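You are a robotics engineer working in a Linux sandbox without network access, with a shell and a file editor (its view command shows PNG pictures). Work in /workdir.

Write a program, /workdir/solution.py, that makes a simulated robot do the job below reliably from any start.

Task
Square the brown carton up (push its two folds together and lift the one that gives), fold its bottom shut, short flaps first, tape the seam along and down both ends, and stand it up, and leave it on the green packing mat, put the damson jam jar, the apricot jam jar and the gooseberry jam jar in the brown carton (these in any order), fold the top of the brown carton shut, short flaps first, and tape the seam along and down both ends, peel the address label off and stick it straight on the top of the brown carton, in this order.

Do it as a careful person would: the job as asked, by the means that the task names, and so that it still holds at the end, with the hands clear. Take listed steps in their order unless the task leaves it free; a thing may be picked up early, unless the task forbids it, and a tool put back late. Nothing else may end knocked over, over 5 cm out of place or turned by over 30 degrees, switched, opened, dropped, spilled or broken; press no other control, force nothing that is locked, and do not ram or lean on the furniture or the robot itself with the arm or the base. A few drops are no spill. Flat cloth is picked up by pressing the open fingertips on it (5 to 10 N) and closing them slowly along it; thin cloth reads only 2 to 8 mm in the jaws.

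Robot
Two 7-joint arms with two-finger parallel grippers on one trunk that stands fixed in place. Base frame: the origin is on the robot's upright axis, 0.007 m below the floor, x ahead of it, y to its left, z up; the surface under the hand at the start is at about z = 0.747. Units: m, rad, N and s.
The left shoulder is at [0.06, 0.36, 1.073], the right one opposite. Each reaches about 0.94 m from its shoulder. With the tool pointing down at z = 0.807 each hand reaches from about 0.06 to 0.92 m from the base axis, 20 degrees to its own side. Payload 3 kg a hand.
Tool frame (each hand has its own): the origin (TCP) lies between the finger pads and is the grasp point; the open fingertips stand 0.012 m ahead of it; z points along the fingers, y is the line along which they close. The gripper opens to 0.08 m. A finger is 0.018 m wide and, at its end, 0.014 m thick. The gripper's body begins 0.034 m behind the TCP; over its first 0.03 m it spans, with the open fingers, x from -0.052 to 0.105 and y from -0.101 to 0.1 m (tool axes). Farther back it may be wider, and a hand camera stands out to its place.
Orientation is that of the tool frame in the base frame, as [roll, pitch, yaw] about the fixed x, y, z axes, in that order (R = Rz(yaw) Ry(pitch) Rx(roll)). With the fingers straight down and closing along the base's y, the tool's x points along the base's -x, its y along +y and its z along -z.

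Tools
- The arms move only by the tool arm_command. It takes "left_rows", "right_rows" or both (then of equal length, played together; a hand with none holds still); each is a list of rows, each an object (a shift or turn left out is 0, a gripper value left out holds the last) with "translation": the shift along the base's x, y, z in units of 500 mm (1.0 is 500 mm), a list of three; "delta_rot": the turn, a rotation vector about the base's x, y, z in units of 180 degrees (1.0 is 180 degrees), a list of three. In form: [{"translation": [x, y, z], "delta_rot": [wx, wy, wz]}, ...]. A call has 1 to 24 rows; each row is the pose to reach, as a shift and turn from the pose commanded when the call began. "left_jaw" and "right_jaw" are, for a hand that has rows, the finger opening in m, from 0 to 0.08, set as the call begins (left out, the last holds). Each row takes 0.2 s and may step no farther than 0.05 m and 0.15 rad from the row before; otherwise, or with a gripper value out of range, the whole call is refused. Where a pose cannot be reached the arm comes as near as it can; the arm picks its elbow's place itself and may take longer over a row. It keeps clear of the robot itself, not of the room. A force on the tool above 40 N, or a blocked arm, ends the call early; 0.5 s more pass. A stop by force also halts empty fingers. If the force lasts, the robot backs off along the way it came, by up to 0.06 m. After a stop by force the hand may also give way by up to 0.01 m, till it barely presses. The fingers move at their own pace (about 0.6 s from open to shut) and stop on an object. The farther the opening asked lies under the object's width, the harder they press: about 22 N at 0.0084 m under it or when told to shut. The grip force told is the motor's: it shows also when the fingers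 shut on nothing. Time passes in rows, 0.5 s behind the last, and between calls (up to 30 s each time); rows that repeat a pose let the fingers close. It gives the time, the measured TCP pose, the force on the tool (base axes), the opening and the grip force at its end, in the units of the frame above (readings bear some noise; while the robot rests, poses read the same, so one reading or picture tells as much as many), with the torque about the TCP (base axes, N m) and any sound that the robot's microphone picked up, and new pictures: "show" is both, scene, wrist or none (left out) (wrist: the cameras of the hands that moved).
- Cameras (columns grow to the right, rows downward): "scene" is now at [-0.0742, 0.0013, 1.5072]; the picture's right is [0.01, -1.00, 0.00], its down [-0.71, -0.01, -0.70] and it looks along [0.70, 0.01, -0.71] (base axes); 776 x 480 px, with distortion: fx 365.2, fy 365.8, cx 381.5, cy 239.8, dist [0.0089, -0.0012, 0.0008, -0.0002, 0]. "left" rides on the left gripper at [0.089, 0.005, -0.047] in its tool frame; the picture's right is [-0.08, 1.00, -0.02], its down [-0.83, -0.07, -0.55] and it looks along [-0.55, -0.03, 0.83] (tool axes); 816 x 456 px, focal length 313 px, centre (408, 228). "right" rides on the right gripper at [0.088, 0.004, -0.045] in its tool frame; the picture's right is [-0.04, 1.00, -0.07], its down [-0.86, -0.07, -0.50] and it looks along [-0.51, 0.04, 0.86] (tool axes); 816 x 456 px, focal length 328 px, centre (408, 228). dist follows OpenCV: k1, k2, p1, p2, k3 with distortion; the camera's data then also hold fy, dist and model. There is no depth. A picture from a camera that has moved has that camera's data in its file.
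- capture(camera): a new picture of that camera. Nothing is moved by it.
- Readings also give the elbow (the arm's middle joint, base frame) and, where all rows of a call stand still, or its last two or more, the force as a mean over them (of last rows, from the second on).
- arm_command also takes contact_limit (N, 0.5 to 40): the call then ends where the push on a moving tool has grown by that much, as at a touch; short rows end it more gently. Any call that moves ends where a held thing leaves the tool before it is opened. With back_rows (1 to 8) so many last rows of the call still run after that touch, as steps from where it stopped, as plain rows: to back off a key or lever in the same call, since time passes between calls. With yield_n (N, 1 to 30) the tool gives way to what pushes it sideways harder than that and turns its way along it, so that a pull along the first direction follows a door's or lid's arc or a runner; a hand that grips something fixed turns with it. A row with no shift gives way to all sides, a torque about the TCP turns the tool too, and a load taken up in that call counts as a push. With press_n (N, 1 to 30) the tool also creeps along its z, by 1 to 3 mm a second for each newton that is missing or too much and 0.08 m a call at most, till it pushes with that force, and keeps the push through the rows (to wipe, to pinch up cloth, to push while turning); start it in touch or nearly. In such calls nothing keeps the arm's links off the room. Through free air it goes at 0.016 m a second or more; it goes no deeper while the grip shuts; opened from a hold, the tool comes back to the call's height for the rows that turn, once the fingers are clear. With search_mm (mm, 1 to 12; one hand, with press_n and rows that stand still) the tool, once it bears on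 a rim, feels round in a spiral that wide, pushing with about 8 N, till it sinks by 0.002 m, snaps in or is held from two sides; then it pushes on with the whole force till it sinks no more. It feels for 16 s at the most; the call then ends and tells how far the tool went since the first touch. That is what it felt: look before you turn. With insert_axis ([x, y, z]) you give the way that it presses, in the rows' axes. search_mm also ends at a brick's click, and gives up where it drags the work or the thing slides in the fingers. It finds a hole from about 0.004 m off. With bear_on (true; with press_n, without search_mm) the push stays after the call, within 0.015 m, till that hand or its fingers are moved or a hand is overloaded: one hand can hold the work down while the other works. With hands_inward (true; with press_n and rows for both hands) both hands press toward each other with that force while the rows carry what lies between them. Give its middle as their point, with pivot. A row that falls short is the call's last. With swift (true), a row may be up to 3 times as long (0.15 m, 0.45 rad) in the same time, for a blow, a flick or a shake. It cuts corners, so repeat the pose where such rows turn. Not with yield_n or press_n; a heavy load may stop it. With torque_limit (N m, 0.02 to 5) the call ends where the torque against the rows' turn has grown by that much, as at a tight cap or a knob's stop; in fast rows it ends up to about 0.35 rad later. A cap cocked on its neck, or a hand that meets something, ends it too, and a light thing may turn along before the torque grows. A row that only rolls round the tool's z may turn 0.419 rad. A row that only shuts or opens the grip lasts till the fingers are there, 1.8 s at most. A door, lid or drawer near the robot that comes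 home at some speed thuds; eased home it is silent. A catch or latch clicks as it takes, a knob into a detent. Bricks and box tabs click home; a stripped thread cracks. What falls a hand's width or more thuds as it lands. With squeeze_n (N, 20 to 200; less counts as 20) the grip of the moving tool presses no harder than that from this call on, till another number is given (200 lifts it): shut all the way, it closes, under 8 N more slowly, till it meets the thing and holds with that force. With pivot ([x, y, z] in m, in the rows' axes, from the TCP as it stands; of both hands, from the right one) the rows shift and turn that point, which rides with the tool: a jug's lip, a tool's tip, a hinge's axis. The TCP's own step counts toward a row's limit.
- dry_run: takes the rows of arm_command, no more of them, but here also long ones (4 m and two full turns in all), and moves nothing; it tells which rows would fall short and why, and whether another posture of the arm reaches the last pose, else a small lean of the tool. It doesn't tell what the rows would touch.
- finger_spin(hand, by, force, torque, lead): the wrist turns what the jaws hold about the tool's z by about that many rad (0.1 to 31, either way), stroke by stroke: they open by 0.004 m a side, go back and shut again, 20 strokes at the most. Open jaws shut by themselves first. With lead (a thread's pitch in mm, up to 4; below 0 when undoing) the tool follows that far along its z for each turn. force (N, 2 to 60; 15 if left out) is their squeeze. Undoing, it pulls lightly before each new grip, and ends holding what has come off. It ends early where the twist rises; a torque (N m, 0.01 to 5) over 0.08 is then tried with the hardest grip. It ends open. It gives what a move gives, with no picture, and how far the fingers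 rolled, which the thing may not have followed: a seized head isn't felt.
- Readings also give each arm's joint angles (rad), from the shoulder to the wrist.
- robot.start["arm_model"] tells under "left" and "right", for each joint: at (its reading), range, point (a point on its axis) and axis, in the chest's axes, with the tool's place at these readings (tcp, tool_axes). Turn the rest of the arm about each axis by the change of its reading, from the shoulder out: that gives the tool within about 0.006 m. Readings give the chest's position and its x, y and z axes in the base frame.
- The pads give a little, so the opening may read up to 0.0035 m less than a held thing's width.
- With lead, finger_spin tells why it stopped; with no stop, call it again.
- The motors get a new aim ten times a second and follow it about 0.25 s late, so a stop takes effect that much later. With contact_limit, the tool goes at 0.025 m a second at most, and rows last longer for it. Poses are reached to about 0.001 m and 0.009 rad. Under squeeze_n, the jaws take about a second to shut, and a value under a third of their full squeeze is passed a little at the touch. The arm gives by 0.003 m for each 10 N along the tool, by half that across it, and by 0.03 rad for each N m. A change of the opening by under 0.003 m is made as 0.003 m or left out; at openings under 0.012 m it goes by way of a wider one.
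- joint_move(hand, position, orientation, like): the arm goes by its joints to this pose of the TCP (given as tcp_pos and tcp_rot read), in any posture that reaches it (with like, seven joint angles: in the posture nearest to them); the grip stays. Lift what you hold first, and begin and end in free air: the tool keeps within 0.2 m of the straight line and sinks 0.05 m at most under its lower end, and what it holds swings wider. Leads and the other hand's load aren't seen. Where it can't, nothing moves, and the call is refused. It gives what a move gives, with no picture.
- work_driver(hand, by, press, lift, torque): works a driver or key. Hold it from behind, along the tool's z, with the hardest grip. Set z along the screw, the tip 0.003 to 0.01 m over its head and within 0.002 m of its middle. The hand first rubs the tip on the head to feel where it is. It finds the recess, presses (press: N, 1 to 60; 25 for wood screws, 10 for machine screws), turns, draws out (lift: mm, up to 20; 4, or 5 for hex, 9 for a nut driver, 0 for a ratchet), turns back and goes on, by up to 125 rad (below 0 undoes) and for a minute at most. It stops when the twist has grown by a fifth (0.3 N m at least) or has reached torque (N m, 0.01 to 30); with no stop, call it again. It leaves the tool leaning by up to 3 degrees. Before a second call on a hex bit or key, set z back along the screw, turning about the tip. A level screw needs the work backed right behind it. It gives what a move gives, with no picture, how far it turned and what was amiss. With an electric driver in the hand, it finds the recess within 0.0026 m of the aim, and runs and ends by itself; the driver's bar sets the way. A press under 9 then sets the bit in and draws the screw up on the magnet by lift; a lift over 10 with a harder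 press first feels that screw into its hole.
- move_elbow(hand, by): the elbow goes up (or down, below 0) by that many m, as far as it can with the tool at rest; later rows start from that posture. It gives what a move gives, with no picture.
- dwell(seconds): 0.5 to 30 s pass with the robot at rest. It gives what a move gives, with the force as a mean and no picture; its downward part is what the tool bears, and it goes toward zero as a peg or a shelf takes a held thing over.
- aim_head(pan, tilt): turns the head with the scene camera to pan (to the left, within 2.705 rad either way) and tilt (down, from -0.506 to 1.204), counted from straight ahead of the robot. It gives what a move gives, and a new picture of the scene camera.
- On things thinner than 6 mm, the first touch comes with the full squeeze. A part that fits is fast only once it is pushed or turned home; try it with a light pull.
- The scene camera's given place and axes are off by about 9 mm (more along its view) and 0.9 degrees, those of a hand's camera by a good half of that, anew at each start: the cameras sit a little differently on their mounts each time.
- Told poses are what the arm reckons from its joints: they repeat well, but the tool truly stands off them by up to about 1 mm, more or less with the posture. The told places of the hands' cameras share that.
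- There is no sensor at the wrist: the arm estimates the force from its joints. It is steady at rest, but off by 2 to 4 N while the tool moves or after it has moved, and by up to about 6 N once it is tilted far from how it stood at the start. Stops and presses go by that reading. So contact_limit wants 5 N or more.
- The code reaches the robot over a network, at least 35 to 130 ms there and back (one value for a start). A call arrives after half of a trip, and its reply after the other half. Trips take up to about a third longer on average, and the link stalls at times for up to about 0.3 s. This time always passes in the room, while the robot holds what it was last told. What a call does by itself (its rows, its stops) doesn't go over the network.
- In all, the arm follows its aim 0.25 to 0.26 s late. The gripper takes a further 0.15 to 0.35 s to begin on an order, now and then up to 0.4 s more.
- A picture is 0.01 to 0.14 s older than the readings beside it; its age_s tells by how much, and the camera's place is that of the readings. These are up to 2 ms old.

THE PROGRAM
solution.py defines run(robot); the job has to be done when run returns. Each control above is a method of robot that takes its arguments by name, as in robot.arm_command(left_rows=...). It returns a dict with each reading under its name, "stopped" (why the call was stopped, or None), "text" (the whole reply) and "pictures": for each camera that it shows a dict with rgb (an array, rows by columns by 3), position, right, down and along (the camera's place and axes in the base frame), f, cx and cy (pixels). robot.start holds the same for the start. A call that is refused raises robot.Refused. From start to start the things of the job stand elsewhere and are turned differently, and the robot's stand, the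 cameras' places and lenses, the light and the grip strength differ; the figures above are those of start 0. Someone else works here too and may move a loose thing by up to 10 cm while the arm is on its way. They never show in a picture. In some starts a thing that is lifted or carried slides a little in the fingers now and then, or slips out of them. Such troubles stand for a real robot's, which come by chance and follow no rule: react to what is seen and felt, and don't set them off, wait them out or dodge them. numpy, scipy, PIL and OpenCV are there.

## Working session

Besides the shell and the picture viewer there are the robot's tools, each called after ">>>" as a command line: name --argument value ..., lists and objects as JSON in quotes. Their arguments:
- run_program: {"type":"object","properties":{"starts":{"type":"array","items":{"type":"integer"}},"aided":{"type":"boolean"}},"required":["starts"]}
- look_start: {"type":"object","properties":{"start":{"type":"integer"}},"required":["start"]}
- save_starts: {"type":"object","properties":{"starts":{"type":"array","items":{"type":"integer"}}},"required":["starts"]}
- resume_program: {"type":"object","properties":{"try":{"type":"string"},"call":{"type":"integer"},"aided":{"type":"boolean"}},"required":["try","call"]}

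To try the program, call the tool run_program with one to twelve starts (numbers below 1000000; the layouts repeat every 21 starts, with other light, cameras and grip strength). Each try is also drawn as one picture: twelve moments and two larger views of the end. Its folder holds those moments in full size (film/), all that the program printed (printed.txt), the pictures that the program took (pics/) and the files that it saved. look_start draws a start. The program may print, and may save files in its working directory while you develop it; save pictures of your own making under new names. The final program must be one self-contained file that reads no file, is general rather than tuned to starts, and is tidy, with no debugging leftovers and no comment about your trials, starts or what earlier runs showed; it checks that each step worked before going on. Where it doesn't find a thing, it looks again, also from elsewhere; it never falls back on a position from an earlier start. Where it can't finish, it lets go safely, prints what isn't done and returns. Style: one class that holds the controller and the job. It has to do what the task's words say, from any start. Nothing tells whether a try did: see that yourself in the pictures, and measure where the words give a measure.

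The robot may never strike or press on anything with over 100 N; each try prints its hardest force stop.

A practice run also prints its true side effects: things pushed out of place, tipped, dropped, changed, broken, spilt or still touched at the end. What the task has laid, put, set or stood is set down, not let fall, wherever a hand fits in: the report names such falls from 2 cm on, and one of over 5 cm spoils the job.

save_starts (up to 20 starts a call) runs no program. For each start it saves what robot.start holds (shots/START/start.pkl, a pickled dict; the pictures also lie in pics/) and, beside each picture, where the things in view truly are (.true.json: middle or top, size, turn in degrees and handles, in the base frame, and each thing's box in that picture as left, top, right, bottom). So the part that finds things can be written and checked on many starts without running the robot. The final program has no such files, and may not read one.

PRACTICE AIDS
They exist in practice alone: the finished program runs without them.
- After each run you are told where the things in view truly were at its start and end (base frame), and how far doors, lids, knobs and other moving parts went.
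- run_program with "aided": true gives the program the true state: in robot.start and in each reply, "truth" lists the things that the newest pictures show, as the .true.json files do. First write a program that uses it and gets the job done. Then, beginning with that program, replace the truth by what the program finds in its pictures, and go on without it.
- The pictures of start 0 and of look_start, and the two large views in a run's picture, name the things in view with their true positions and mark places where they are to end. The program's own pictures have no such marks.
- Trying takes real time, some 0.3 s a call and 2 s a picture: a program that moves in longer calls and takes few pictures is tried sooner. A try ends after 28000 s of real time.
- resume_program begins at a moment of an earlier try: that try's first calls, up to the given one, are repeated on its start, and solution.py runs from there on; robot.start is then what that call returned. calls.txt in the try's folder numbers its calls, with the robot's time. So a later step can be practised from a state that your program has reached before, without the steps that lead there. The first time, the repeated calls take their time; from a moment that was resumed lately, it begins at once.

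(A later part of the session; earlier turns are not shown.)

View /workdir/pics/m.png

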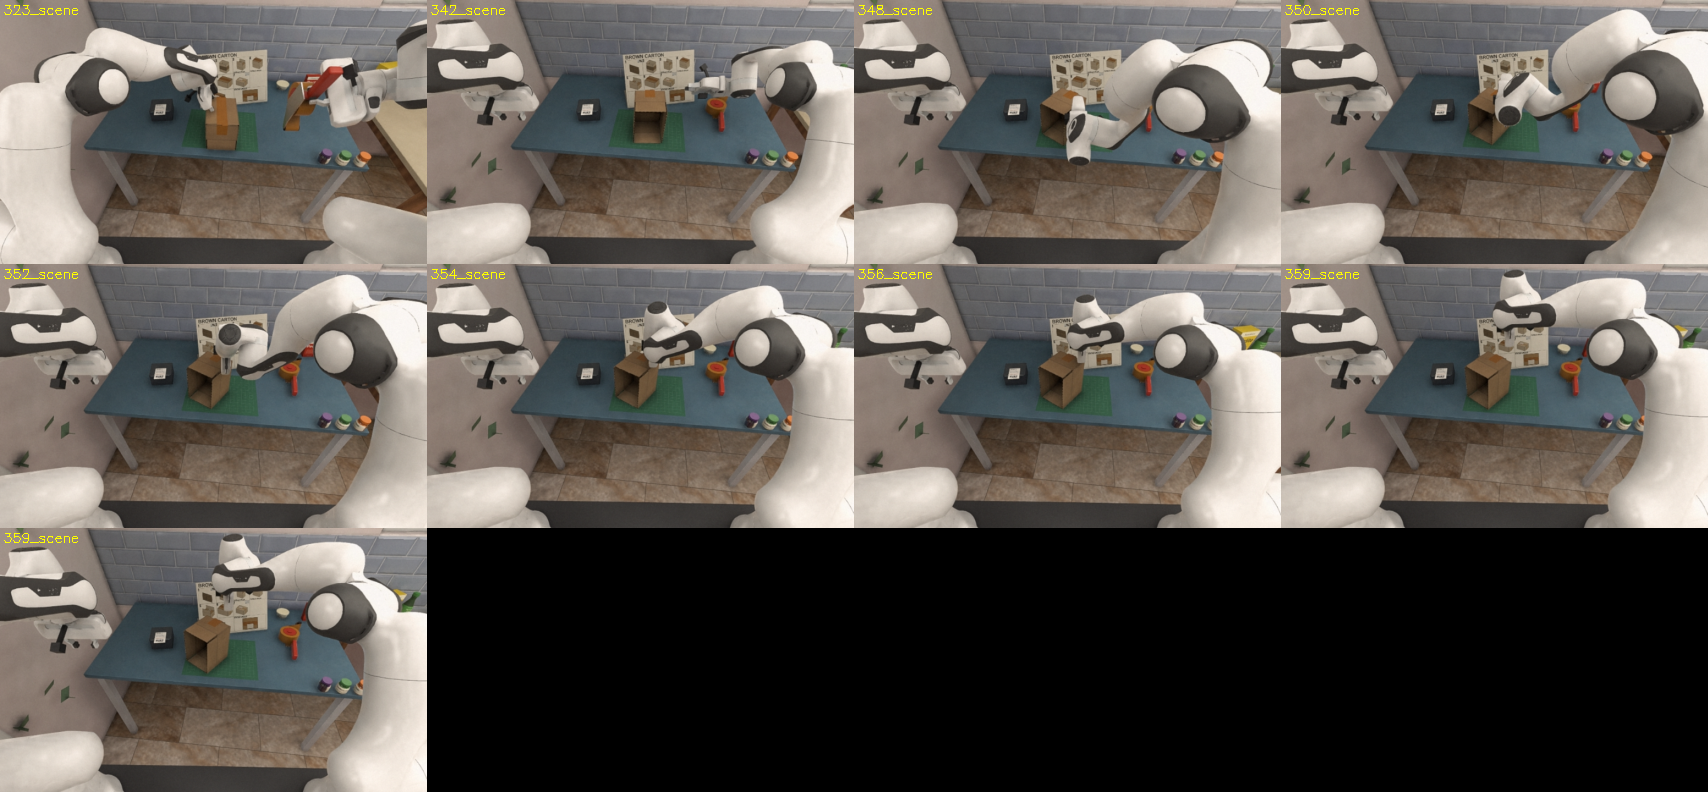

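```bash
cd /workdir && ls && ls dev && cat dev/lib1.py
```

```text
__pycache__
dev
pics
runs
shots
solution.py
start0
e1.py
e2.py
e3.py
e4.py
e5.py
e6.py
e7.py
e8.py
go.sh
hist.py
kin2.py
lay.py
lib0.py
lib1.py
mont.py
off.py
prim.py
see.sh
vt.py
import numpy as np, cv2, json, pickle
from scipy.spatial.transform import Rotation as Rot
np.set_printoptions(precision=4, suppress=True, linewidth=200)
def unit(v):
    v=np.asarray(v,float); return v/np.linalg.norm(v)
def rv(axis,a): return Rot.from_rotvec(unit(axis)*a).as_matrix()
def frame(z,y=None,x=None):
    z=unit(z)
    if y is not None:
        y=np.asarray(y,float); y=unit(y-z*(y@z)); x=np.cross(y,z)
    else:
        x=np.asarray(x,float); x=unit(x-z*(x@z)); y=np.cross(z,x)
    return np.column_stack([x,y,z])
X,Y,Z=np.eye(3)
D=np.pi/180
def down(yaw): return frame(-Z,y=[-np.sin(yaw),np.cos(yaw),0])
def V(*a): return np.array(a,float)
def tip(pt,R,off): return (pt-R@V(*off),R)
LO=V(-2.86,-1.728,-2.86,0.105,-2.86,-0.576,-3.648); HI=V(2.86,1.728,2.86,3.037,2.86,3.124,2.077)
def sang(a,b,n): return np.arctan2((np.cross(a,b)*n).sum(-1),(a*b).sum(-1))
def postures(h,p,R,n=230):
    m=V(1,-1 if h=='left' else 1,1); p=p*m; x=R[:,0]*m; z=R[:,2]*m; y=np.cross(z,x)
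    S=V(0.06,-0.36,1.073); q7=np.tile(np.linspace(LO[6],HI[6],n),2); br=np.repeat([1,-1],n)
    x6=-np.outer(np.cos(q7),x)+np.outer(np.sin(q7),y); n6=np.cross(x6,z)
    W=p-0.207*z-0.088*x6; d=W-S
    with np.errstate(invalid='ignore'):
        q4=0.467+np.arccos(((d*d).sum(1)-0.3266**2-0.3928**2)/(2*0.3266*0.3928))
        df=0.384+0.316*np.cos(q4)+0.0825*np.sin(q4); dp=-0.0825-0.316*np.sin(q4)+0.0825*np.cos(q4)
        a,b=d@z,(d*x6).sum(1); q6=(np.arctan2(b,a)+br*np.arccos(df/np.hypot(a,b))+np.pi)%(2*np.pi)-np.pi
        f=np.outer(np.cos(q6),z)+x6*np.sin(q6)[:,None]; fp=(d-f*df[:,None])/dp[:,None]; n4=np.cross(f,fp)
        g=f*np.cos(q4)[:,None]-fp*np.sin(q4)[:,None]
        s=np.sign(np.cross(Z,g)[:,0]*n4[:,0]+np.cross(Z,g)[:,1]*n4[:,1])
        q1=np.arctan2(s*g[:,1],s*g[:,0]); q2=s*np.arccos(g[:,2])
        q=np.column_stack([q1,q2,sang(np.column_stack([-np.sin(q1),np.cos(q1),0*q1]),n4,g),q4,sang(n4,n6,f),q6,q7])
        mg=np.minimum(q-LO,HI-q).min(1); ok=mg>0
    E=W-0.384*f+0.0825*fp
    return dict(q=q[ok],mg=mg[ok],E=(E*m)[ok],W=(W*m)[ok],f=(f*m)[ok],n6=(n6*m)[ok],n4=(n4*m)[ok])
def bestq(h,p,R,near=None):
    P=postures(h,p,R)
    if not len(P['q']): return None
    sc=P['E'][:,2]+0.5*np.minimum(P['mg'],0.5)-0.03*abs(P['q'][:,4])
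    if near is not None: sc=sc-0.3*np.linalg.norm(P['q']-near,axis=1)**2
    i=sc.argmax(); return {k:v[i] for k,v in P.items()}
def spheres(p,R,b,jaw=0.04):
    x,y,z=R.T; O7=p-0.207*z; W,f,n6=b['W'],b['f'],b['n6']
    S=[(b['E'],0.09)]+[(W-t*f,0.06) for t in(0.38,0.3,0.22)]+[(W-t*f+0.085*n6,0.05) for t in(0,0.06,0.12)]+[(W,0.055),(O7,0.052),(O7+0.06*z,0.047)]
    S+=[(p+R@V(0,t,-0.066),0.036) for t in(-0.07,-0.035,0,0.035,0.07)]+[(p+R@V(0.085,t,-0.06),0.024) for t in(-0.02,0.02)]
    S+=[(p+R@V(0,t*(jaw/2+0.008),zz),0.011) for t in(-1,1) for zz in(0.002,-0.02)]
    return np.array([s[0] for s in S]),np.array([s[1] for s in S])
def chk(h,poses,zt=0.747,tag=''):
    near=None;out=[]
    for p,R in poses:
        b=bestq(h,p,R,near)
        if b is None: print(tag,'  NONE',p); out.append(None); continue
        near=b['q']; C,r=spheres(p,R,b); low=C[:,2]-r-zt
        print(tag,' q',b['q'].round(2),'mg %.2f Ez %.2f armlow %.3f handlow %.3f'%(b['mg'],b['E'][2],low[:10].min(),low[10:17].min()),'W',b['W'].round(2))
        out.append((C,r))
    return out
def gap(A,B): return (np.linalg.norm(A[0][:,None]-B[0][None],axis=2)-A[1][:,None]-B[1][None]).min()
LOG=open('log.txt','w')
def log(*a): print(*a,file=LOG,flush=True)
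class Base:
    def __init__(s,robot,model=None):
        s.r=robot; s.last=robot.start
        if 'left_tcp_pos' not in s.last: s.last=robot.dwell(seconds=0.5)
        s.cmd={h:s.meas(h) for h in('left','right')}
        s.T={}; s.fresh=set(); s.n=0; s.mounts={}; s.hist=[]
        s.take(robot.start); s.n=0
    def take(s,o):
        s.n+=1
        if 'left_tcp_pos' in o: s.last=o
        tr=o.get('truth')
        if tr:
            for t in tr: s.T[t['name']]=t; s.fresh.add(t['name'])
        for h,pic in o.get('pictures',{}).items():
            if h!='scene' and h not in s.mounts:
                p0,R0=s.meas(h); C=R0.T@np.column_stack([pic['right'],pic['down'],pic['along']])
                s.mounts[h]=(R0.T@(pic['position']-p0),Rot.from_matrix(C).as_matrix())
        with open('hist.pkl','ab') as f: pickle.dump({k:v for k,v in o.items() if k!='pictures'},f)
        return o
    def meas(s,h):
        return np.array(s.last[h+'_tcp_pos']),Rot.from_euler('xyz',s.last[h+'_tcp_rot']).as_matrix()
    def move(s,left=None,right=None,step=0.04,turn=0.13,**kw):
        return s.via(left=[left] if left else None,right=[right] if right else None,step=step,turn=turn,**kw)
    def via(s,left=None,right=None,step=0.04,turn=0.13,**kw):
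        goals={h:[s.cmd[h]]+list(g) for h,g in(('left',left),('right',right)) if g is not None}
        paths={h:[] for h in goals}
        for i in range(1,len(next(iter(goals.values())))):
            n=1
            for h,g in goals.items():
                n=max(n,int(np.ceil(np.linalg.norm(g[i][0]-g[i-1][0])/step)),int(np.ceil(Rot.from_matrix(g[i][1]@g[i-1][1].T).magnitude()/turn)))
            for h,g in goals.items():
                (p0,R0),(p,R)=g[i-1],g[i]; w=Rot.from_matrix(R@R0.T).as_rotvec()
                paths[h]+=[(p0+(np.asarray(p)-p0)*k/n,Rot.from_rotvec(w*k/n).as_matrix()@R0) for k in range(1,n+1)]
        return s.play(paths,**kw)
    def play(s,paths,**kw):
        n=len(next(iter(paths.values())))
        for i in range(0,n,24):
            a={}
            for h,P in paths.items():
                p0,R0=s.cmd[h]
                a[h+'_rows']=[dict(translation=list(map(float,(p-p0)/0.5)),delta_rot=list(map(float,Rot.from_matrix(R@R0.T).as_rotvec()/np.pi))) for p,R in P[i:i+24]]
            s.fresh=set()
            o=s.take(s.r.arm_command(**a,**kw))
            if not kw.get('show'): s.fresh=set()
            for h,P in paths.items(): s.cmd[h]=P[i:i+24][-1]
            ex=s.extra(o)
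            if ex: log('  !',s.n,*ex)
            if o['stopped'] or 'out of reach' in o['text']:
                for h in (('left','right') if 'passed its limit' in o['text'] else paths): s.cmd[h]=s.meas(h)
                break
        return o
    def extra(s,o): return [l for l in o['text'].split('\n') if not l.startswith(('t:','left_','right_','chest','head pan','stops so far')) and 'joints allow' not in l and 'as was asked' not in l]
    def jm(s,h,p,R,like=None):
        b=bestq(h,p,R); q=like if like is not None else None if b is None else b['q']
        kw={} if q is None else dict(like=list(map(float,q)))
        o=s.take(s.r.joint_move(hand=h,position=list(map(float,p)),orientation=list(map(float,Rot.from_matrix(R).as_euler('xyz'))),**kw))
        log('  jm',h,None if q is None else np.round(q,2),np.round(o[h+'_joint angles'],2),*s.extra(o))
        s.cmd[h]=(np.array(p),R); return o
    def cap(s,*cs):
        for c in cs: o=s.take(s.r.capture(camera=c))
        return o
    def campose(s,h,pos,tgt,up):
        if h not in s.mounts: s.cap(h)
        c,C=s.mounts[h]
        W=frame(np.array(tgt)-np.array(pos),y=-np.array(up,float))
        R=W@C.T
        return np.array(pos)-R@c,R
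    def hold(s,h,n=3,**kw): return s.play({h:[s.cmd[h]]*n},**kw)
    def jaw(s,h,w,n=1,**kw): return s.play({h:[s.cmd[h]]*n},**{h+'_jaw':w},**kw)
    def by(s,h,d,**kw): return s.move(**{h:(s.cmd[h][0]+d,s.cmd[h][1])},**kw)
    def rep(s,h,tag=''):
        o=s.last; p,R=s.meas(h)
        log(s.n,tag,h[0],p.round(3),'e',((p-s.cmd[h][0])*1000).round(1),'F',o[h+'_wrist_force'],'w',o[h+'_grip_width'],o[h+'_gripper_force'],'q',np.round(o[h+'_joint angles'],1))
    def tr(s,*names):
        for n in names:
            for k,t in s.T.items():
                if n in k: log('   T','' if k in s.fresh else 'OLD',{a:b for a,b in t.items() if a not in('box','moves','shut_open','size')})
    def ang(s,tag=''):
        log(s.n,tag,'A',' '.join('%s=%g'%(''.join(w[0] for w in k.replace('brown carton ','').replace(' flap','').split()),t['now']) for k,t in sorted(s.T.items()) if 'now' in t and k in s.fresh))
```

```bash
cd /workdir && cat dev/prim.py && cat dev/go.sh dev/see.sh && cat dev/e7.py && cat dev/e8.py
```

```text
SG={'left':1,'right':-1}
def flat(v): return unit(V(v[0],v[1],0))
def hd(a): return V(np.cos(a),np.sin(a),0)
def wrap(a): return (a+np.pi)%(2*np.pi)-np.pi
class Fail(Exception): pass
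def pivots(th):
    u=V(-np.cos(th),np.sin(th),0); n=V(-np.sin(th),-np.cos(th),0); P={}
    for e,g in(('top',1),('bottom',-1)):
        P['front '+e]=(V(0,-0.0718,0.048*g),-g*X); P['back '+e]=(V(0,-0.0682,0.048*g)+0.14*u,g*X)
        P['right '+e]=(V(-0.1,-0.07,0.0443*g)+0.07*u+0.0018*n,g*u); P['left '+e]=(V(0.1,-0.07,0.0443*g)+0.07*u-0.0018*n,-g*u)
    return P
class Job(Base):
    def box(s,*cams):
        s.fresh=set(); s.cap(*(cams or ('scene',)))
        for n,f in(('left',lambda a:a),('right',lambda a:a),('back',lambda a:180-a)):
            if 'brown carton %s wall'%n in s.fresh: s.th=f(s.T['brown carton %s wall'%n]['now'])*D
        th=getattr(s,'th',np.pi/2); A=[];B=[]
        for k,(p,ax) in pivots(th).items():
            n='brown carton '+k+' flap'
            if n in s.fresh:
                t=s.T[n]
                for e in(-0.05,0.05): A.append(p+e*ax); B.append(V(*t['pivot'])+e*V(*t['axis']))
        s.ang()
        if len(A)<6: log('   box unseen'); return getattr(s,'c',None),getattr(s,'B',None)
        A=np.array(A);B=np.array(B); R,e=Rot.align_vectors(B-B.mean(0),A-A.mean(0)); R=R.as_matrix()
        o=B.mean(0)-R@A.mean(0); s.O=o+R@V(0,-0.0718,0)
        s.c,s.B=o+R@V(-0.07*np.cos(th),0.07*np.sin(th)-0.07,0),R
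        log('   box',s.c,'l',R[:,0].round(2),'a',R[:,2].round(2),'res %.3f'%e)
        return s.c,s.B
    def both(s,f,args,**kw):
        return s.via(left=[f('left',*a) for a in args],right=[f('right',*a) for a in args],**kw)
    def rep2(s,tag=''): s.rep('left',tag); s.rep('right',tag)
    def F(s,h): return V(*s.last[h+'_wrist_force'])
    def rest(s,*hs):
        for h in hs or SG: s.jm(h,V(0.42,SG[h]*0.42,1.08),down(0))
    def survey(s):
        s.rest(); s.box()
        m=s.T['green packing mat']; s.mat=V(*m['top']); s.zt=s.mat[2]; s.ma=hd((m['yaw']+90)*D); s.ml=np.cross(Z,s.ma)
        if 'red tape gun' not in s.T:
            s.move(right=(s.mat+V(-0.1,-0.35,0.3),down(0))); s.cap('right')
        if 'label feeder' not in s.T: s.cap('left')
        g=s.T['red tape gun']; s.G0=rv(Z,g['yaw']*D); s.ro=V(*g['centre'])+s.G0@V(0.152,-0.05,0)
        f=s.T['label feeder']; s.feeder=V(*f['centre']); s.fR=rv(Z,(f['yaw']+90)*D)
        s.jars={n:V(*t['centre']) for n,t in s.T.items() if n.endswith('jam jar')}
        log('STATE',{k:np.round(getattr(s,k),4).tolist() for k in('mat','zt','ma','ml','G0','ro','feeder','fR')})
    def gun_gap(s,P):
        q=(P-s.ro)@s.G0
        return np.min([np.hypot(q[:,0]-x,q[:,1]-y)-r for x,y,r in[(-0.111,0.063,0.056),(-0.05,0.035,0.04),(-0.01,0.015,0.028)]+[(x,0.034,0.015) for x in np.linspace(-0.29,-0.17,6)]],0)
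    def feeder_gap(s,P):
        q=abs((P-s.feeder)@s.fR+V(0.012,0,0))[:,:2]-V(0.072,0.06)
    def park(s):
        cand=np.array([s.mat+s.ma*x+s.ml*y for x in np.arange(-0.17,0.1,0.01) for y in np.arange(-0.64,-0.46,0.01)]); cand=cand[s.gun_gap(cand)>0.085]
        for n in sorted(s.jars,key=lambda n:s.jars[n][1]):
            c=s.jars[n]; to=cand[np.argmin(cand@(s.ma*2+s.ml))]; cand=cand[np.linalg.norm(cand-to,axis=1)>0.078]
            oth=[v for k,v in s.jars.items() if k!=n]
            def yaw(p):
                def sc(a):
                    f=np.array([p+hd(a+np.pi/2)*e for e in(-0.05,0.05)])
                    return min(0.03,min(np.hypot(*(f-o)[:,:2].T).min() for o in oth)-0.026,s.gun_gap(f).min())-0.004*abs(a+0.3)
                return max(np.arange(-60,121,10)*D,key=sc)
            g=V(c[0],c[1],s.zt+0.056); t=V(to[0],to[1],s.zt+0.0565); R=down(yaw(c)); R2=down(yaw(to))
            s.via(right=[(g+0.1*Z,R),(g,R)],right_jaw=0.08); s.jaw('right',0,squeeze_n=200); s.rep('right',n)
            s.via(right=[(g+0.08*Z,R),(t+0.08*Z,R2),(t+0.01*Z,R2)]); s.move(right=(t,R2),step=0.005); s.rep('right',n); s.jaw('right',0.08); s.by('right',0.1*Z)
            s.jars[n]=to
    def touch(s,h,d,limit=6):
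        o=s.by(h,d,step=0.003,contact_limit=limit); return s.meas(h)[0] if o['stopped'] else None
    def station(s):
        body=[(a,l) for a in np.linspace(-0.118,0.118,7) for l in(0.155,-0.29)]+[(a,l) for a in(-0.035,0,0.035) for l in(0.19,0.225,-0.33,-0.36)]
        best=None
        for x in np.arange(-0.15,0.06,0.01):
            for y in np.arange(-0.1,0.13,0.01):
                for yaw in np.arange(-16,17,4)*D:
                    a=hd(yaw); l=np.cross(Z,a); O=s.mat+s.ma*x+s.ml*y; P=O+np.array(body)@np.array([a,l])
                    g=min(s.feeder_gap(P).min(),s.gun_gap(P).min()+0.015,0.03)
                    sc=g-0.03*abs(yaw)-0.05*abs(x+0.08)-0.02*abs(y-0.05)
                    if best is None or sc>best[0]: best=(sc,g,O,yaw)
        log('station',best); return best[2:]
    def drag(s):
        O,yaw=s.station()
        for i in range(4):
            s.box('scene','right'); a=flat(s.B[:,2]); y0=np.arctan2(a[1],a[0]); dy=wrap(yaw-y0)
            if abs(dy)<4*D and np.linalg.norm((s.O-O)[:2])<0.01: return
            m=s.O-0.06*np.cross(Z,a); m[2]=s.zt; m2=O-0.06*hd(yaw+np.pi/2)
            h0=wrap(2*(y0+dy/2+np.pi/2-1.0))/2+1.0-dy/2
            s.via(right=[(m+0.12*Z,down(h0)),(m+0.035*Z,down(h0))],right_jaw=0.08)
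            p=s.touch('right',-0.025*Z); m[2]=m2[2]=p[2]-0.0045; s.move(right=(m,down(h0))); s.rep('right','press')
            n=int(abs(dy)/(35*D)+0.7); way=[(m+(m2-m)*k,down(h0+np.clip(dy,-0.15,0.15)*k*(n<2))) for k in(0.5,1)]; h1=h0+np.clip(dy,-0.15,0.15)*(n<2)
            way+=[(m2+0.025*(hd(2*np.pi*n*k+np.pi)+X),down(h1+(h0+dy-h1)*k)) for k in np.linspace(0,1,12*n+1)[1:]]
            s.via(right=way,step=0.014); s.rep('right','dragged'); s.by('right',0.22*Z)
    def square(s):
        a=flat(s.B[:,2]); l=np.cross(Z,a); O=V(s.O[0],s.O[1],s.zt); dz={'left':0,'right':0}
        def P(h,y,z,t): return tip(O+l*y+Z*(z+dz[h]),frame(-Z*np.cos(t*D)-SG[h]*l*np.sin(t*D),x=SG[h]*l),(-0.009,0,0.012))
        for h,y,t in(('right',-0.252,4),('left',0.112,8)):
            s.jm(h,*P(h,y,0.15,t)); s.move(**{h:P(h,y,0.012,t),h+'_jaw':0.05},step=0.03)
            p=s.touch(h,-0.025*Z); dz[h]=p[2]-P(h,y,0,t)[0][2]; s.move(**{h:P(h,y,0.001,t)}); log('dz',h,dz[h])
        dz['left']-=0.0015; dz['right']-=0.0005
        s.move(left=P('left',0.107,0.002,8),right=P('right',-0.247,0.009,4)); s.move(left=P('left',0.093,0.002,8),right=P('right',-0.232,0.009,4),step=0.004); s.rep2('pinch')
        def at(h,t):
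            k=min(1,t*D/0.6); sh=-0.035*np.clip((t-25)/45,0,1)
            if h=='left': return P(h,0.093+0.006*k+sh+np.interp(t,(68,84,92),(0,0.012,0.024)),0.002+0.005*k,8+10*k)
            return P(h,-0.092-0.007*k-0.14*np.cos(t*D)+sh,0.004+0.14*np.sin(t*D)-0.005*k+np.interp(t,(100,135),(0,0.002)),4)
        for t0,t1 in((2,16),(16,50),(50,92)):
            s.play({h:[at(h,t) for t in np.arange(t0+2,t1+1,2)] for h in SG}); s.rep2('arc'); s.box('right')
        p,R=s.cmd['left']; s.via(left=[(p+0.01*l,R),(p+0.02*l+0.1*Z,R),(p+0.17*l+0.17*Z,R)])
        s.play(dict(right=[at('right',t) for t in np.arange(94,135,2)])); s.rep('right'); s.box()
        s.by('right',0.03*Z-0.03*l,step=0.006); s.by('right',0.1*Z-0.15*l,step=0.02); s.box()
    def flip(s,c,l,grip,rho,turn,c2,lift,tau=(20,20),jaw=0.07,bite=0.006):
        # c centre, l axis (to the left), grip offset (forward, up) from the centre; rho hands' roll (toward the robot +), turn: + takes the top away
        f=np.cross(l,Z)
        def pose(h,gap,k,cc):
            o=SG[h]*l; Q=rv(l,turn*k*D); t=(tau[0]+k*(tau[1]-tau[0]))*D
            R0=Q@rv(l,-rho*D)@frame(-o,x=Z); R=Q@rv(l,-rho*D)@frame(-o*np.cos(t)-Z*np.sin(t),x=Z)
            e=0.0085*np.sign(t)
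            return tip(cc+Q@(f*grip[0]+Z*grip[1])+o*(0.1045+gap)+R0[:,0]*e,R,(e,0,0.0115))
        for h in SG: s.jm(h,*pose(h,0.06,0,c+0.12*Z))
        s.both(pose,[(0.035,0,c)],left_jaw=jaw,right_jaw=jaw); s.rep2('beside'); f0=(s.F('left')-s.F('right'))@l/2
        s.both(pose,[(-bite,0,c)],step=0.006); s.rep2('squeeze')
        ks=np.linspace(0,1,13)
        way=[(-bite,0,c+0.008*Z)]+[(-bite,k,c+(c2-c)*k+Z*(0.008+lift*np.sin(np.pi*k)**0.8)) for k in ks[1:-1]]+[(-bite,1,c2+0.008*Z)]
        for w in (way[:1],way[1:3],way[3:6],way[6:9],way[9:]):
            o=s.both(pose,w,step=0.008,turn=0.05); fs=(s.F('left')-s.F('right'))@l/2-f0; log('squeeze',fs); s.box()
            if o['stopped'] or fs<4:
                k,cc=w[-1][1:]; s.both(pose,[(0.05,k,cc)],step=0.005); s.both(pose,[(0.08,k,cc+0.1*Z)]); s.box(); return False
        s.both(pose,[(-bite,1,c2)],step=0.004); s.rep2('down')
        s.both(pose,[(0.03,1,c2)],step=0.008); s.both(pose,[(0.06,1,c2+0.12*Z)]); s.box(); return True
    def flip1(s):
        for i in range(3):
            if s.flip(s.c,flat(s.B[:,0]),(0,0.015),40,90,V(0.65,s.mat[1]-0.02,s.zt+0.119),0.04): return
        raise Fail('flip')
    def fold(s,c,e,half,rim,path,tilt=30,jaw=0.08,first=True,step=0.008):
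        # both hands push the flaps at +-e; path: (outward of the hinge, above it) of the inner finger's inner tip edge
        def pose(h,o,z):
            out=SG[h]*e
            R=frame(-Z*np.cos(tilt*D)-out*np.sin(tilt*D),y=e)
            return tip(V(c[0],c[1],rim+z)+out*(half+o),R,(0,-SG[h]*jaw/2,0.012))
        if first:
            for h in SG: s.jm(h,*pose(h,path[0][0],0.16))
            s.both(pose,path[:1],left_jaw=jaw,right_jaw=jaw)
        s.both(pose,path,step=step); s.rep2('fold')
    def state0(s):
        s.mat=V(0.713,-0.044,0.747); s.zt=0.747; s.ma=hd(-5*D); s.ml=np.cross(Z,s.ma); s.G0=rv(Z,-13*D); s.ro=V(0.828,-0.441,0.776)+s.G0@V(0.152,-0.05,0); s.feeder=V(0.818,0.292,0.784); s.fR=rv(Z,5*D)
    def wait(s,t):
        while t>0: s.take(s.r.dwell(seconds=min(t,30))); t-=30
    def swing(s,h,c,e,top,ang,c2,y):
        R=frame(-Z,y=y); g=V(c[0],c[1],top-0.014)+e*0.0718
        s.jm(h,g+0.08*Z,R); s.move(**{h:(g,R),h+'_jaw':0.04},step=0.02); s.jaw(h,0); s.rep(h,'pinch')
        s.via(**{h:[(V(*(c+(c2-c)*k)[:2],g[2])+rv(Z,ang*k)@e*0.0718,rv(Z,ang*k)@R) for k in np.linspace(0,1,9)[1:]]},step=0.015,turn=0.1)
        s.jaw(h,0.04); s.by(h,0.08*Z)
    def fold2(s,c,e,half,rim,path,jaw=0.04,first=True,step=0.008):
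        # both fingers on the flap, cameras outward; path: (flap angle, radius, tilt)
        def pose(h,a,r,t,up=0):
            out=SG[h]*e; a*=D; R=frame(-Z*np.cos(t*D)-out*np.sin(t*D),x=out)
            return tip(V(c[0],c[1],rim+up)+out*half+r*(Z*np.cos(a)-out*np.sin(a))+0.0018*(out*np.cos(a)+Z*np.sin(a)),R,(-0.0085,0,0.012))
        if first:
            for h in SG: s.jm(h,*pose(h,*path[0],0.1))
            s.both(pose,path[:1],left_jaw=jaw,right_jaw=jaw)
        s.both(pose,path,step=step); s.rep2('fold')
    GT=17*D; GP=V(-0.186,0.034,0)
    def ghand(s,p,G): return (p+G@s.GP,G@frame(V(np.sin(s.GT),0,-np.cos(s.GT)),y=Y))
    def gframe(s,d,phi):
        phi=phi*D; gx=-np.cos(phi)*d-np.sin(phi)*Z; gz=np.cross(Z,d); return np.column_stack([gx,np.cross(gz,gx),gz])
    def getgun(s):
        ro=V(s.ro[0],s.ro[1],s.zt+0.029)
        s.jm('right',*s.ghand(ro+0.15*Z,s.G0)); s.move(right=s.ghand(ro+0.02*Z,s.G0),right_jaw=0.05); s.move(right=s.ghand(ro,s.G0),step=0.005); s.rep('right')
        s.jaw('right',0,squeeze_n=200); s.rep('right','gun')
        s.move(right=s.ghand(ro+0.15*Z,s.G0),step=0.02)
    def lhold(s,c,d,top,x,h,tilt=50,az=0):
        o=rv(Z,-az*D)@d
        return tip(V(c[0],c[1],top+h)+d*x,frame(-Z*np.cos(tilt*D)-o*np.sin(tilt*D),x=o),(0.0085,0,0.012))
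    def putgun(s):
        ro=V(s.ro[0],s.ro[1],s.zt+0.029)
        s.move(right=s.ghand(ro+0.15*Z,s.G0),step=0.03,turn=0.1); s.move(right=s.ghand(ro+0.02*Z,s.G0),step=0.02); s.move(right=s.ghand(ro,s.G0),step=0.004); s.rep('right','gun down')
        s.jaw('right',0.05); s.move(right=s.ghand(ro+0.15*Z,s.G0),step=0.02)
    def tumble(s,c,e,half,grip,rho,c2,lift,jaw=0.05,bite=0.006):
        f=np.cross(e,Z)
        def pose(h,gap,k,cc):
            o=SG[h]*e; Q=rv(e,90*k*D)
            return tip(cc+Q@(f*grip[0]+Z*grip[1])+o*(half+gap),Q@rv(e,-rho*D)@frame(-o,x=Z),(0,0,0.0115))
        for h in SG: s.jm(h,*pose(h,0.06,0,c+0.1*Z))
        s.both(pose,[(0.03,0,c)],left_jaw=jaw,right_jaw=jaw); s.rep2('beside')
        s.both(pose,[(-bite,0,c)],step=0.006); s.rep2('squeeze')
        way=[(-bite,k,c+(c2-c)*k+Z*(0.008+lift*np.sin(np.pi*k)**0.9)) for k in np.linspace(0,0.9999,13)]
        s.both(pose,way,step=0.01,turn=0.07); s.rep2('turned')
        s.both(pose,[(-bite,1,c2)],step=0.004); s.rep2('down')
        s.both(pose,[(0.03,1,c2)],step=0.008); s.both(pose,[(0.1,1,c2+0.1*Z)])
    def raise_(s,h,edge,f,height,length,edge2,lean=0):
        # edge: far bottom edge on the table; the upper flap's tip is `length` nearer and `height` up
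        e=np.cross(Z,f)
        def pose(k,back=0):
            Q=rv(e,90*k*D); return (edge+(edge2-edge)*k+Q@(Z*height-f*(length-0.014+back)),Q@frame(f,x=SG[h]*e))
        s.jm(h,*pose(0,0.05)); s.move(**{h:pose(0,0.04),h+'_jaw':0.04}); s.move(**{h:pose(0)},step=0.015); s.jaw(h,0); s.rep(h,'pinch'); s.box()
        for ks in ((0.125,0.25),(0.375,0.5),(0.625,0.75),(0.875,1)):
            s.via(**{h:[pose(k) for k in ks]},step=0.015,turn=0.07); s.rep(h); s.box()
        s.jaw(h,0.04); s.by(h,0.08*Z)
#!/bin/bash
cd /workdir; cat dev/lib1.py dev/prim.py "$@" > solution.py; python3 -m py_compile solution.py; date
#!/bin/bash
# see.sh [scale] [cols] : log and the hand pictures of the last run
cd /workdir; R=$(ls -d runs/* | tail -1); echo $R; date; cat $R/log.txt | cut -c1-260; grep -A12 Traceback $R/printed.txt
python3 dev/mont.py m ${2:-3} ${1:-0.6} $(ls $R/pics/*.png | grep -v /000_ | grep -E "${3:-left|right}") $(ls $R/pics/*scene.png | tail -1)
def run(robot):
    s=Job(robot); s.state0(); zt=s.zt
    s.by('left',0.1*Z); s.putgun(); s.cap('right'); s.tr('gun')
    c=V(0.6617,-0.039,0.866)
    s.tumble(c,Y,0.0745,(-0.04,0.02),45,V(0.72,-0.04,zt+0.1036),0.05); s.rest('left'); c,B=s.box('scene','right')
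    s.raise_('right',V(c[0]+0.05,c[1],zt),X,0.2054,0.164,V(0.67-0.1036,-0.06,zt)); s.box('scene','right')
def run(robot):
    s=Job(robot); s.survey(); s.park(); s.drag(); s.square(); s.flip1()
```

```bash
cd /workdir; cat dev/vt.py dev/off.py dev/mont.py
```

```text
import numpy as np, cv2, json
np.set_printoptions(precision=4, suppress=True, linewidth=200)
def load(f):
    f=f[:-4] if f.endswith('.png') else f
    p=json.load(open(f+'.json'))
    for k in('position','right','down','along'): p[k]=np.array(p[k])
    p['rgb']=cv2.imread(f+'.png')[:,:,::-1].copy(); return p
def proj(p,P):
    d=np.asarray(P,float)-p['position']; z=d@p['along']; x=d@p['right']/z; y=d@p['down']/z
    if 'dist' in p:
        k1,k2,p1,p2,k3=p['dist']; r=x*x+y*y; g=1+k1*r+k2*r*r+k3*r**3
        x,y=x*g+2*p1*x*y+p2*(r+2*x*x),y*g+p1*(r+2*y*y)+2*p2*x*y
    return np.stack([p['cx']+p['f']*x,p['cy']+p.get('fy',p['f'])*y],-1)
def ray(p,u,v): return p['along']+p['right']*(u-p['cx'])/p['f']+p['down']*(v-p['cy'])/p.get('fy',p['f'])
def onz(p,u,v,z):
    d=ray(p,u,v); return p['position']+d*(z-p['position'][2])/d[2]
def rect(p,o,ex,ey,xr,yr,res,grid=0.01):
    xs=np.arange(xr[0],xr[1],res); ys=np.arange(yr[1],yr[0],-res)
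    P=np.array(o)+xs[None,:,None]*np.array(ex)+ys[:,None,None]*np.array(ey)
    uv=proj(p,P).astype(np.float32)
    im=cv2.remap(p['rgb'],uv[...,0]-0.5,uv[...,1]-0.5,cv2.INTER_CUBIC)[:,:,::-1].copy()
    if grid:
        for x in np.arange(np.ceil(xr[0]/grid),xr[1]/grid):
            for y in np.arange(np.ceil(yr[0]/grid),yr[1]/grid):
                c=(int(round((x*grid-xr[0])/res)),int(round((yr[1]-y*grid)/res)))
                cv2.circle(im,c,2 if x%5==0 and y%5==0 else 1,(0,255,0) if x%5==0 and y%5==0 else (255,255,255),-1)
                if x%5==0 and y%5==0: cv2.putText(im,'%d,%d'%(round(x*grid*1000),round(y*grid*1000)),(c[0]+3,c[1]-3),0,0.35,(0,255,0))
    return im
src=open('/workdir/dev/lib1.py').read().replace("open('log.txt','w')","open('/dev/null','w')")+open('/workdir/dev/prim.py').read()
exec(src)
s=Job.__new__(Job); s.state0()
def seq(h,poses):
    near=None;out=[]
    for p,R in poses:
        b=bestq(h,p,R,near)
        if b is None: out.append(None); continue
        near=b['q']; b['S']=spheres(p,R,b); out.append(b)
    return out
def brief(o): return ' '.join('----' if b is None else '%.2f/%.1f'%(b['mg'],b['q'][3]) for b in o)
import sys,cv2,numpy as np,glob
# usage: mont.py out cols scale files...   (file may have suffix :r to rotate by 180, or :x0,y0,x1,y1 crop)
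out,cols,sc=sys.argv[1],int(sys.argv[2]),float(sys.argv[3])
ims=[]
for f in sys.argv[4:]:
    p=f.split(':')
    for g in sorted(glob.glob(p[0])):
        im=cv2.imread(g)
        for o in p[1:]:
            if o=='r': im=im[::-1,::-1].copy()
            else:
                x0,y0,x1,y1=map(int,o.split(',')); im=im[y0:y1,x0:x1]
        im=cv2.resize(im,None,fx=sc,fy=sc,interpolation=cv2.INTER_CUBIC if sc>1 else cv2.INTER_AREA)
        cv2.putText(im,g.split('/')[-1][:-4],(3,14),0,0.45,(0,255,255),1)
        ims.append(im)
h=max(i.shape[0] for i in ims); w=max(i.shape[1] for i in ims)
rows=(len(ims)+cols-1)//cols
M=np.zeros((rows*h,cols*w,3),np.uint8)
for k,i in enumerate(ims): M[k//cols*h:k//cols*h+i.shape[0],k%cols*w:k%cols*w+i.shape[1]]=i
cv2.imwrite('/workdir/pics/'+out+'.png',M); print(M.shape)
```

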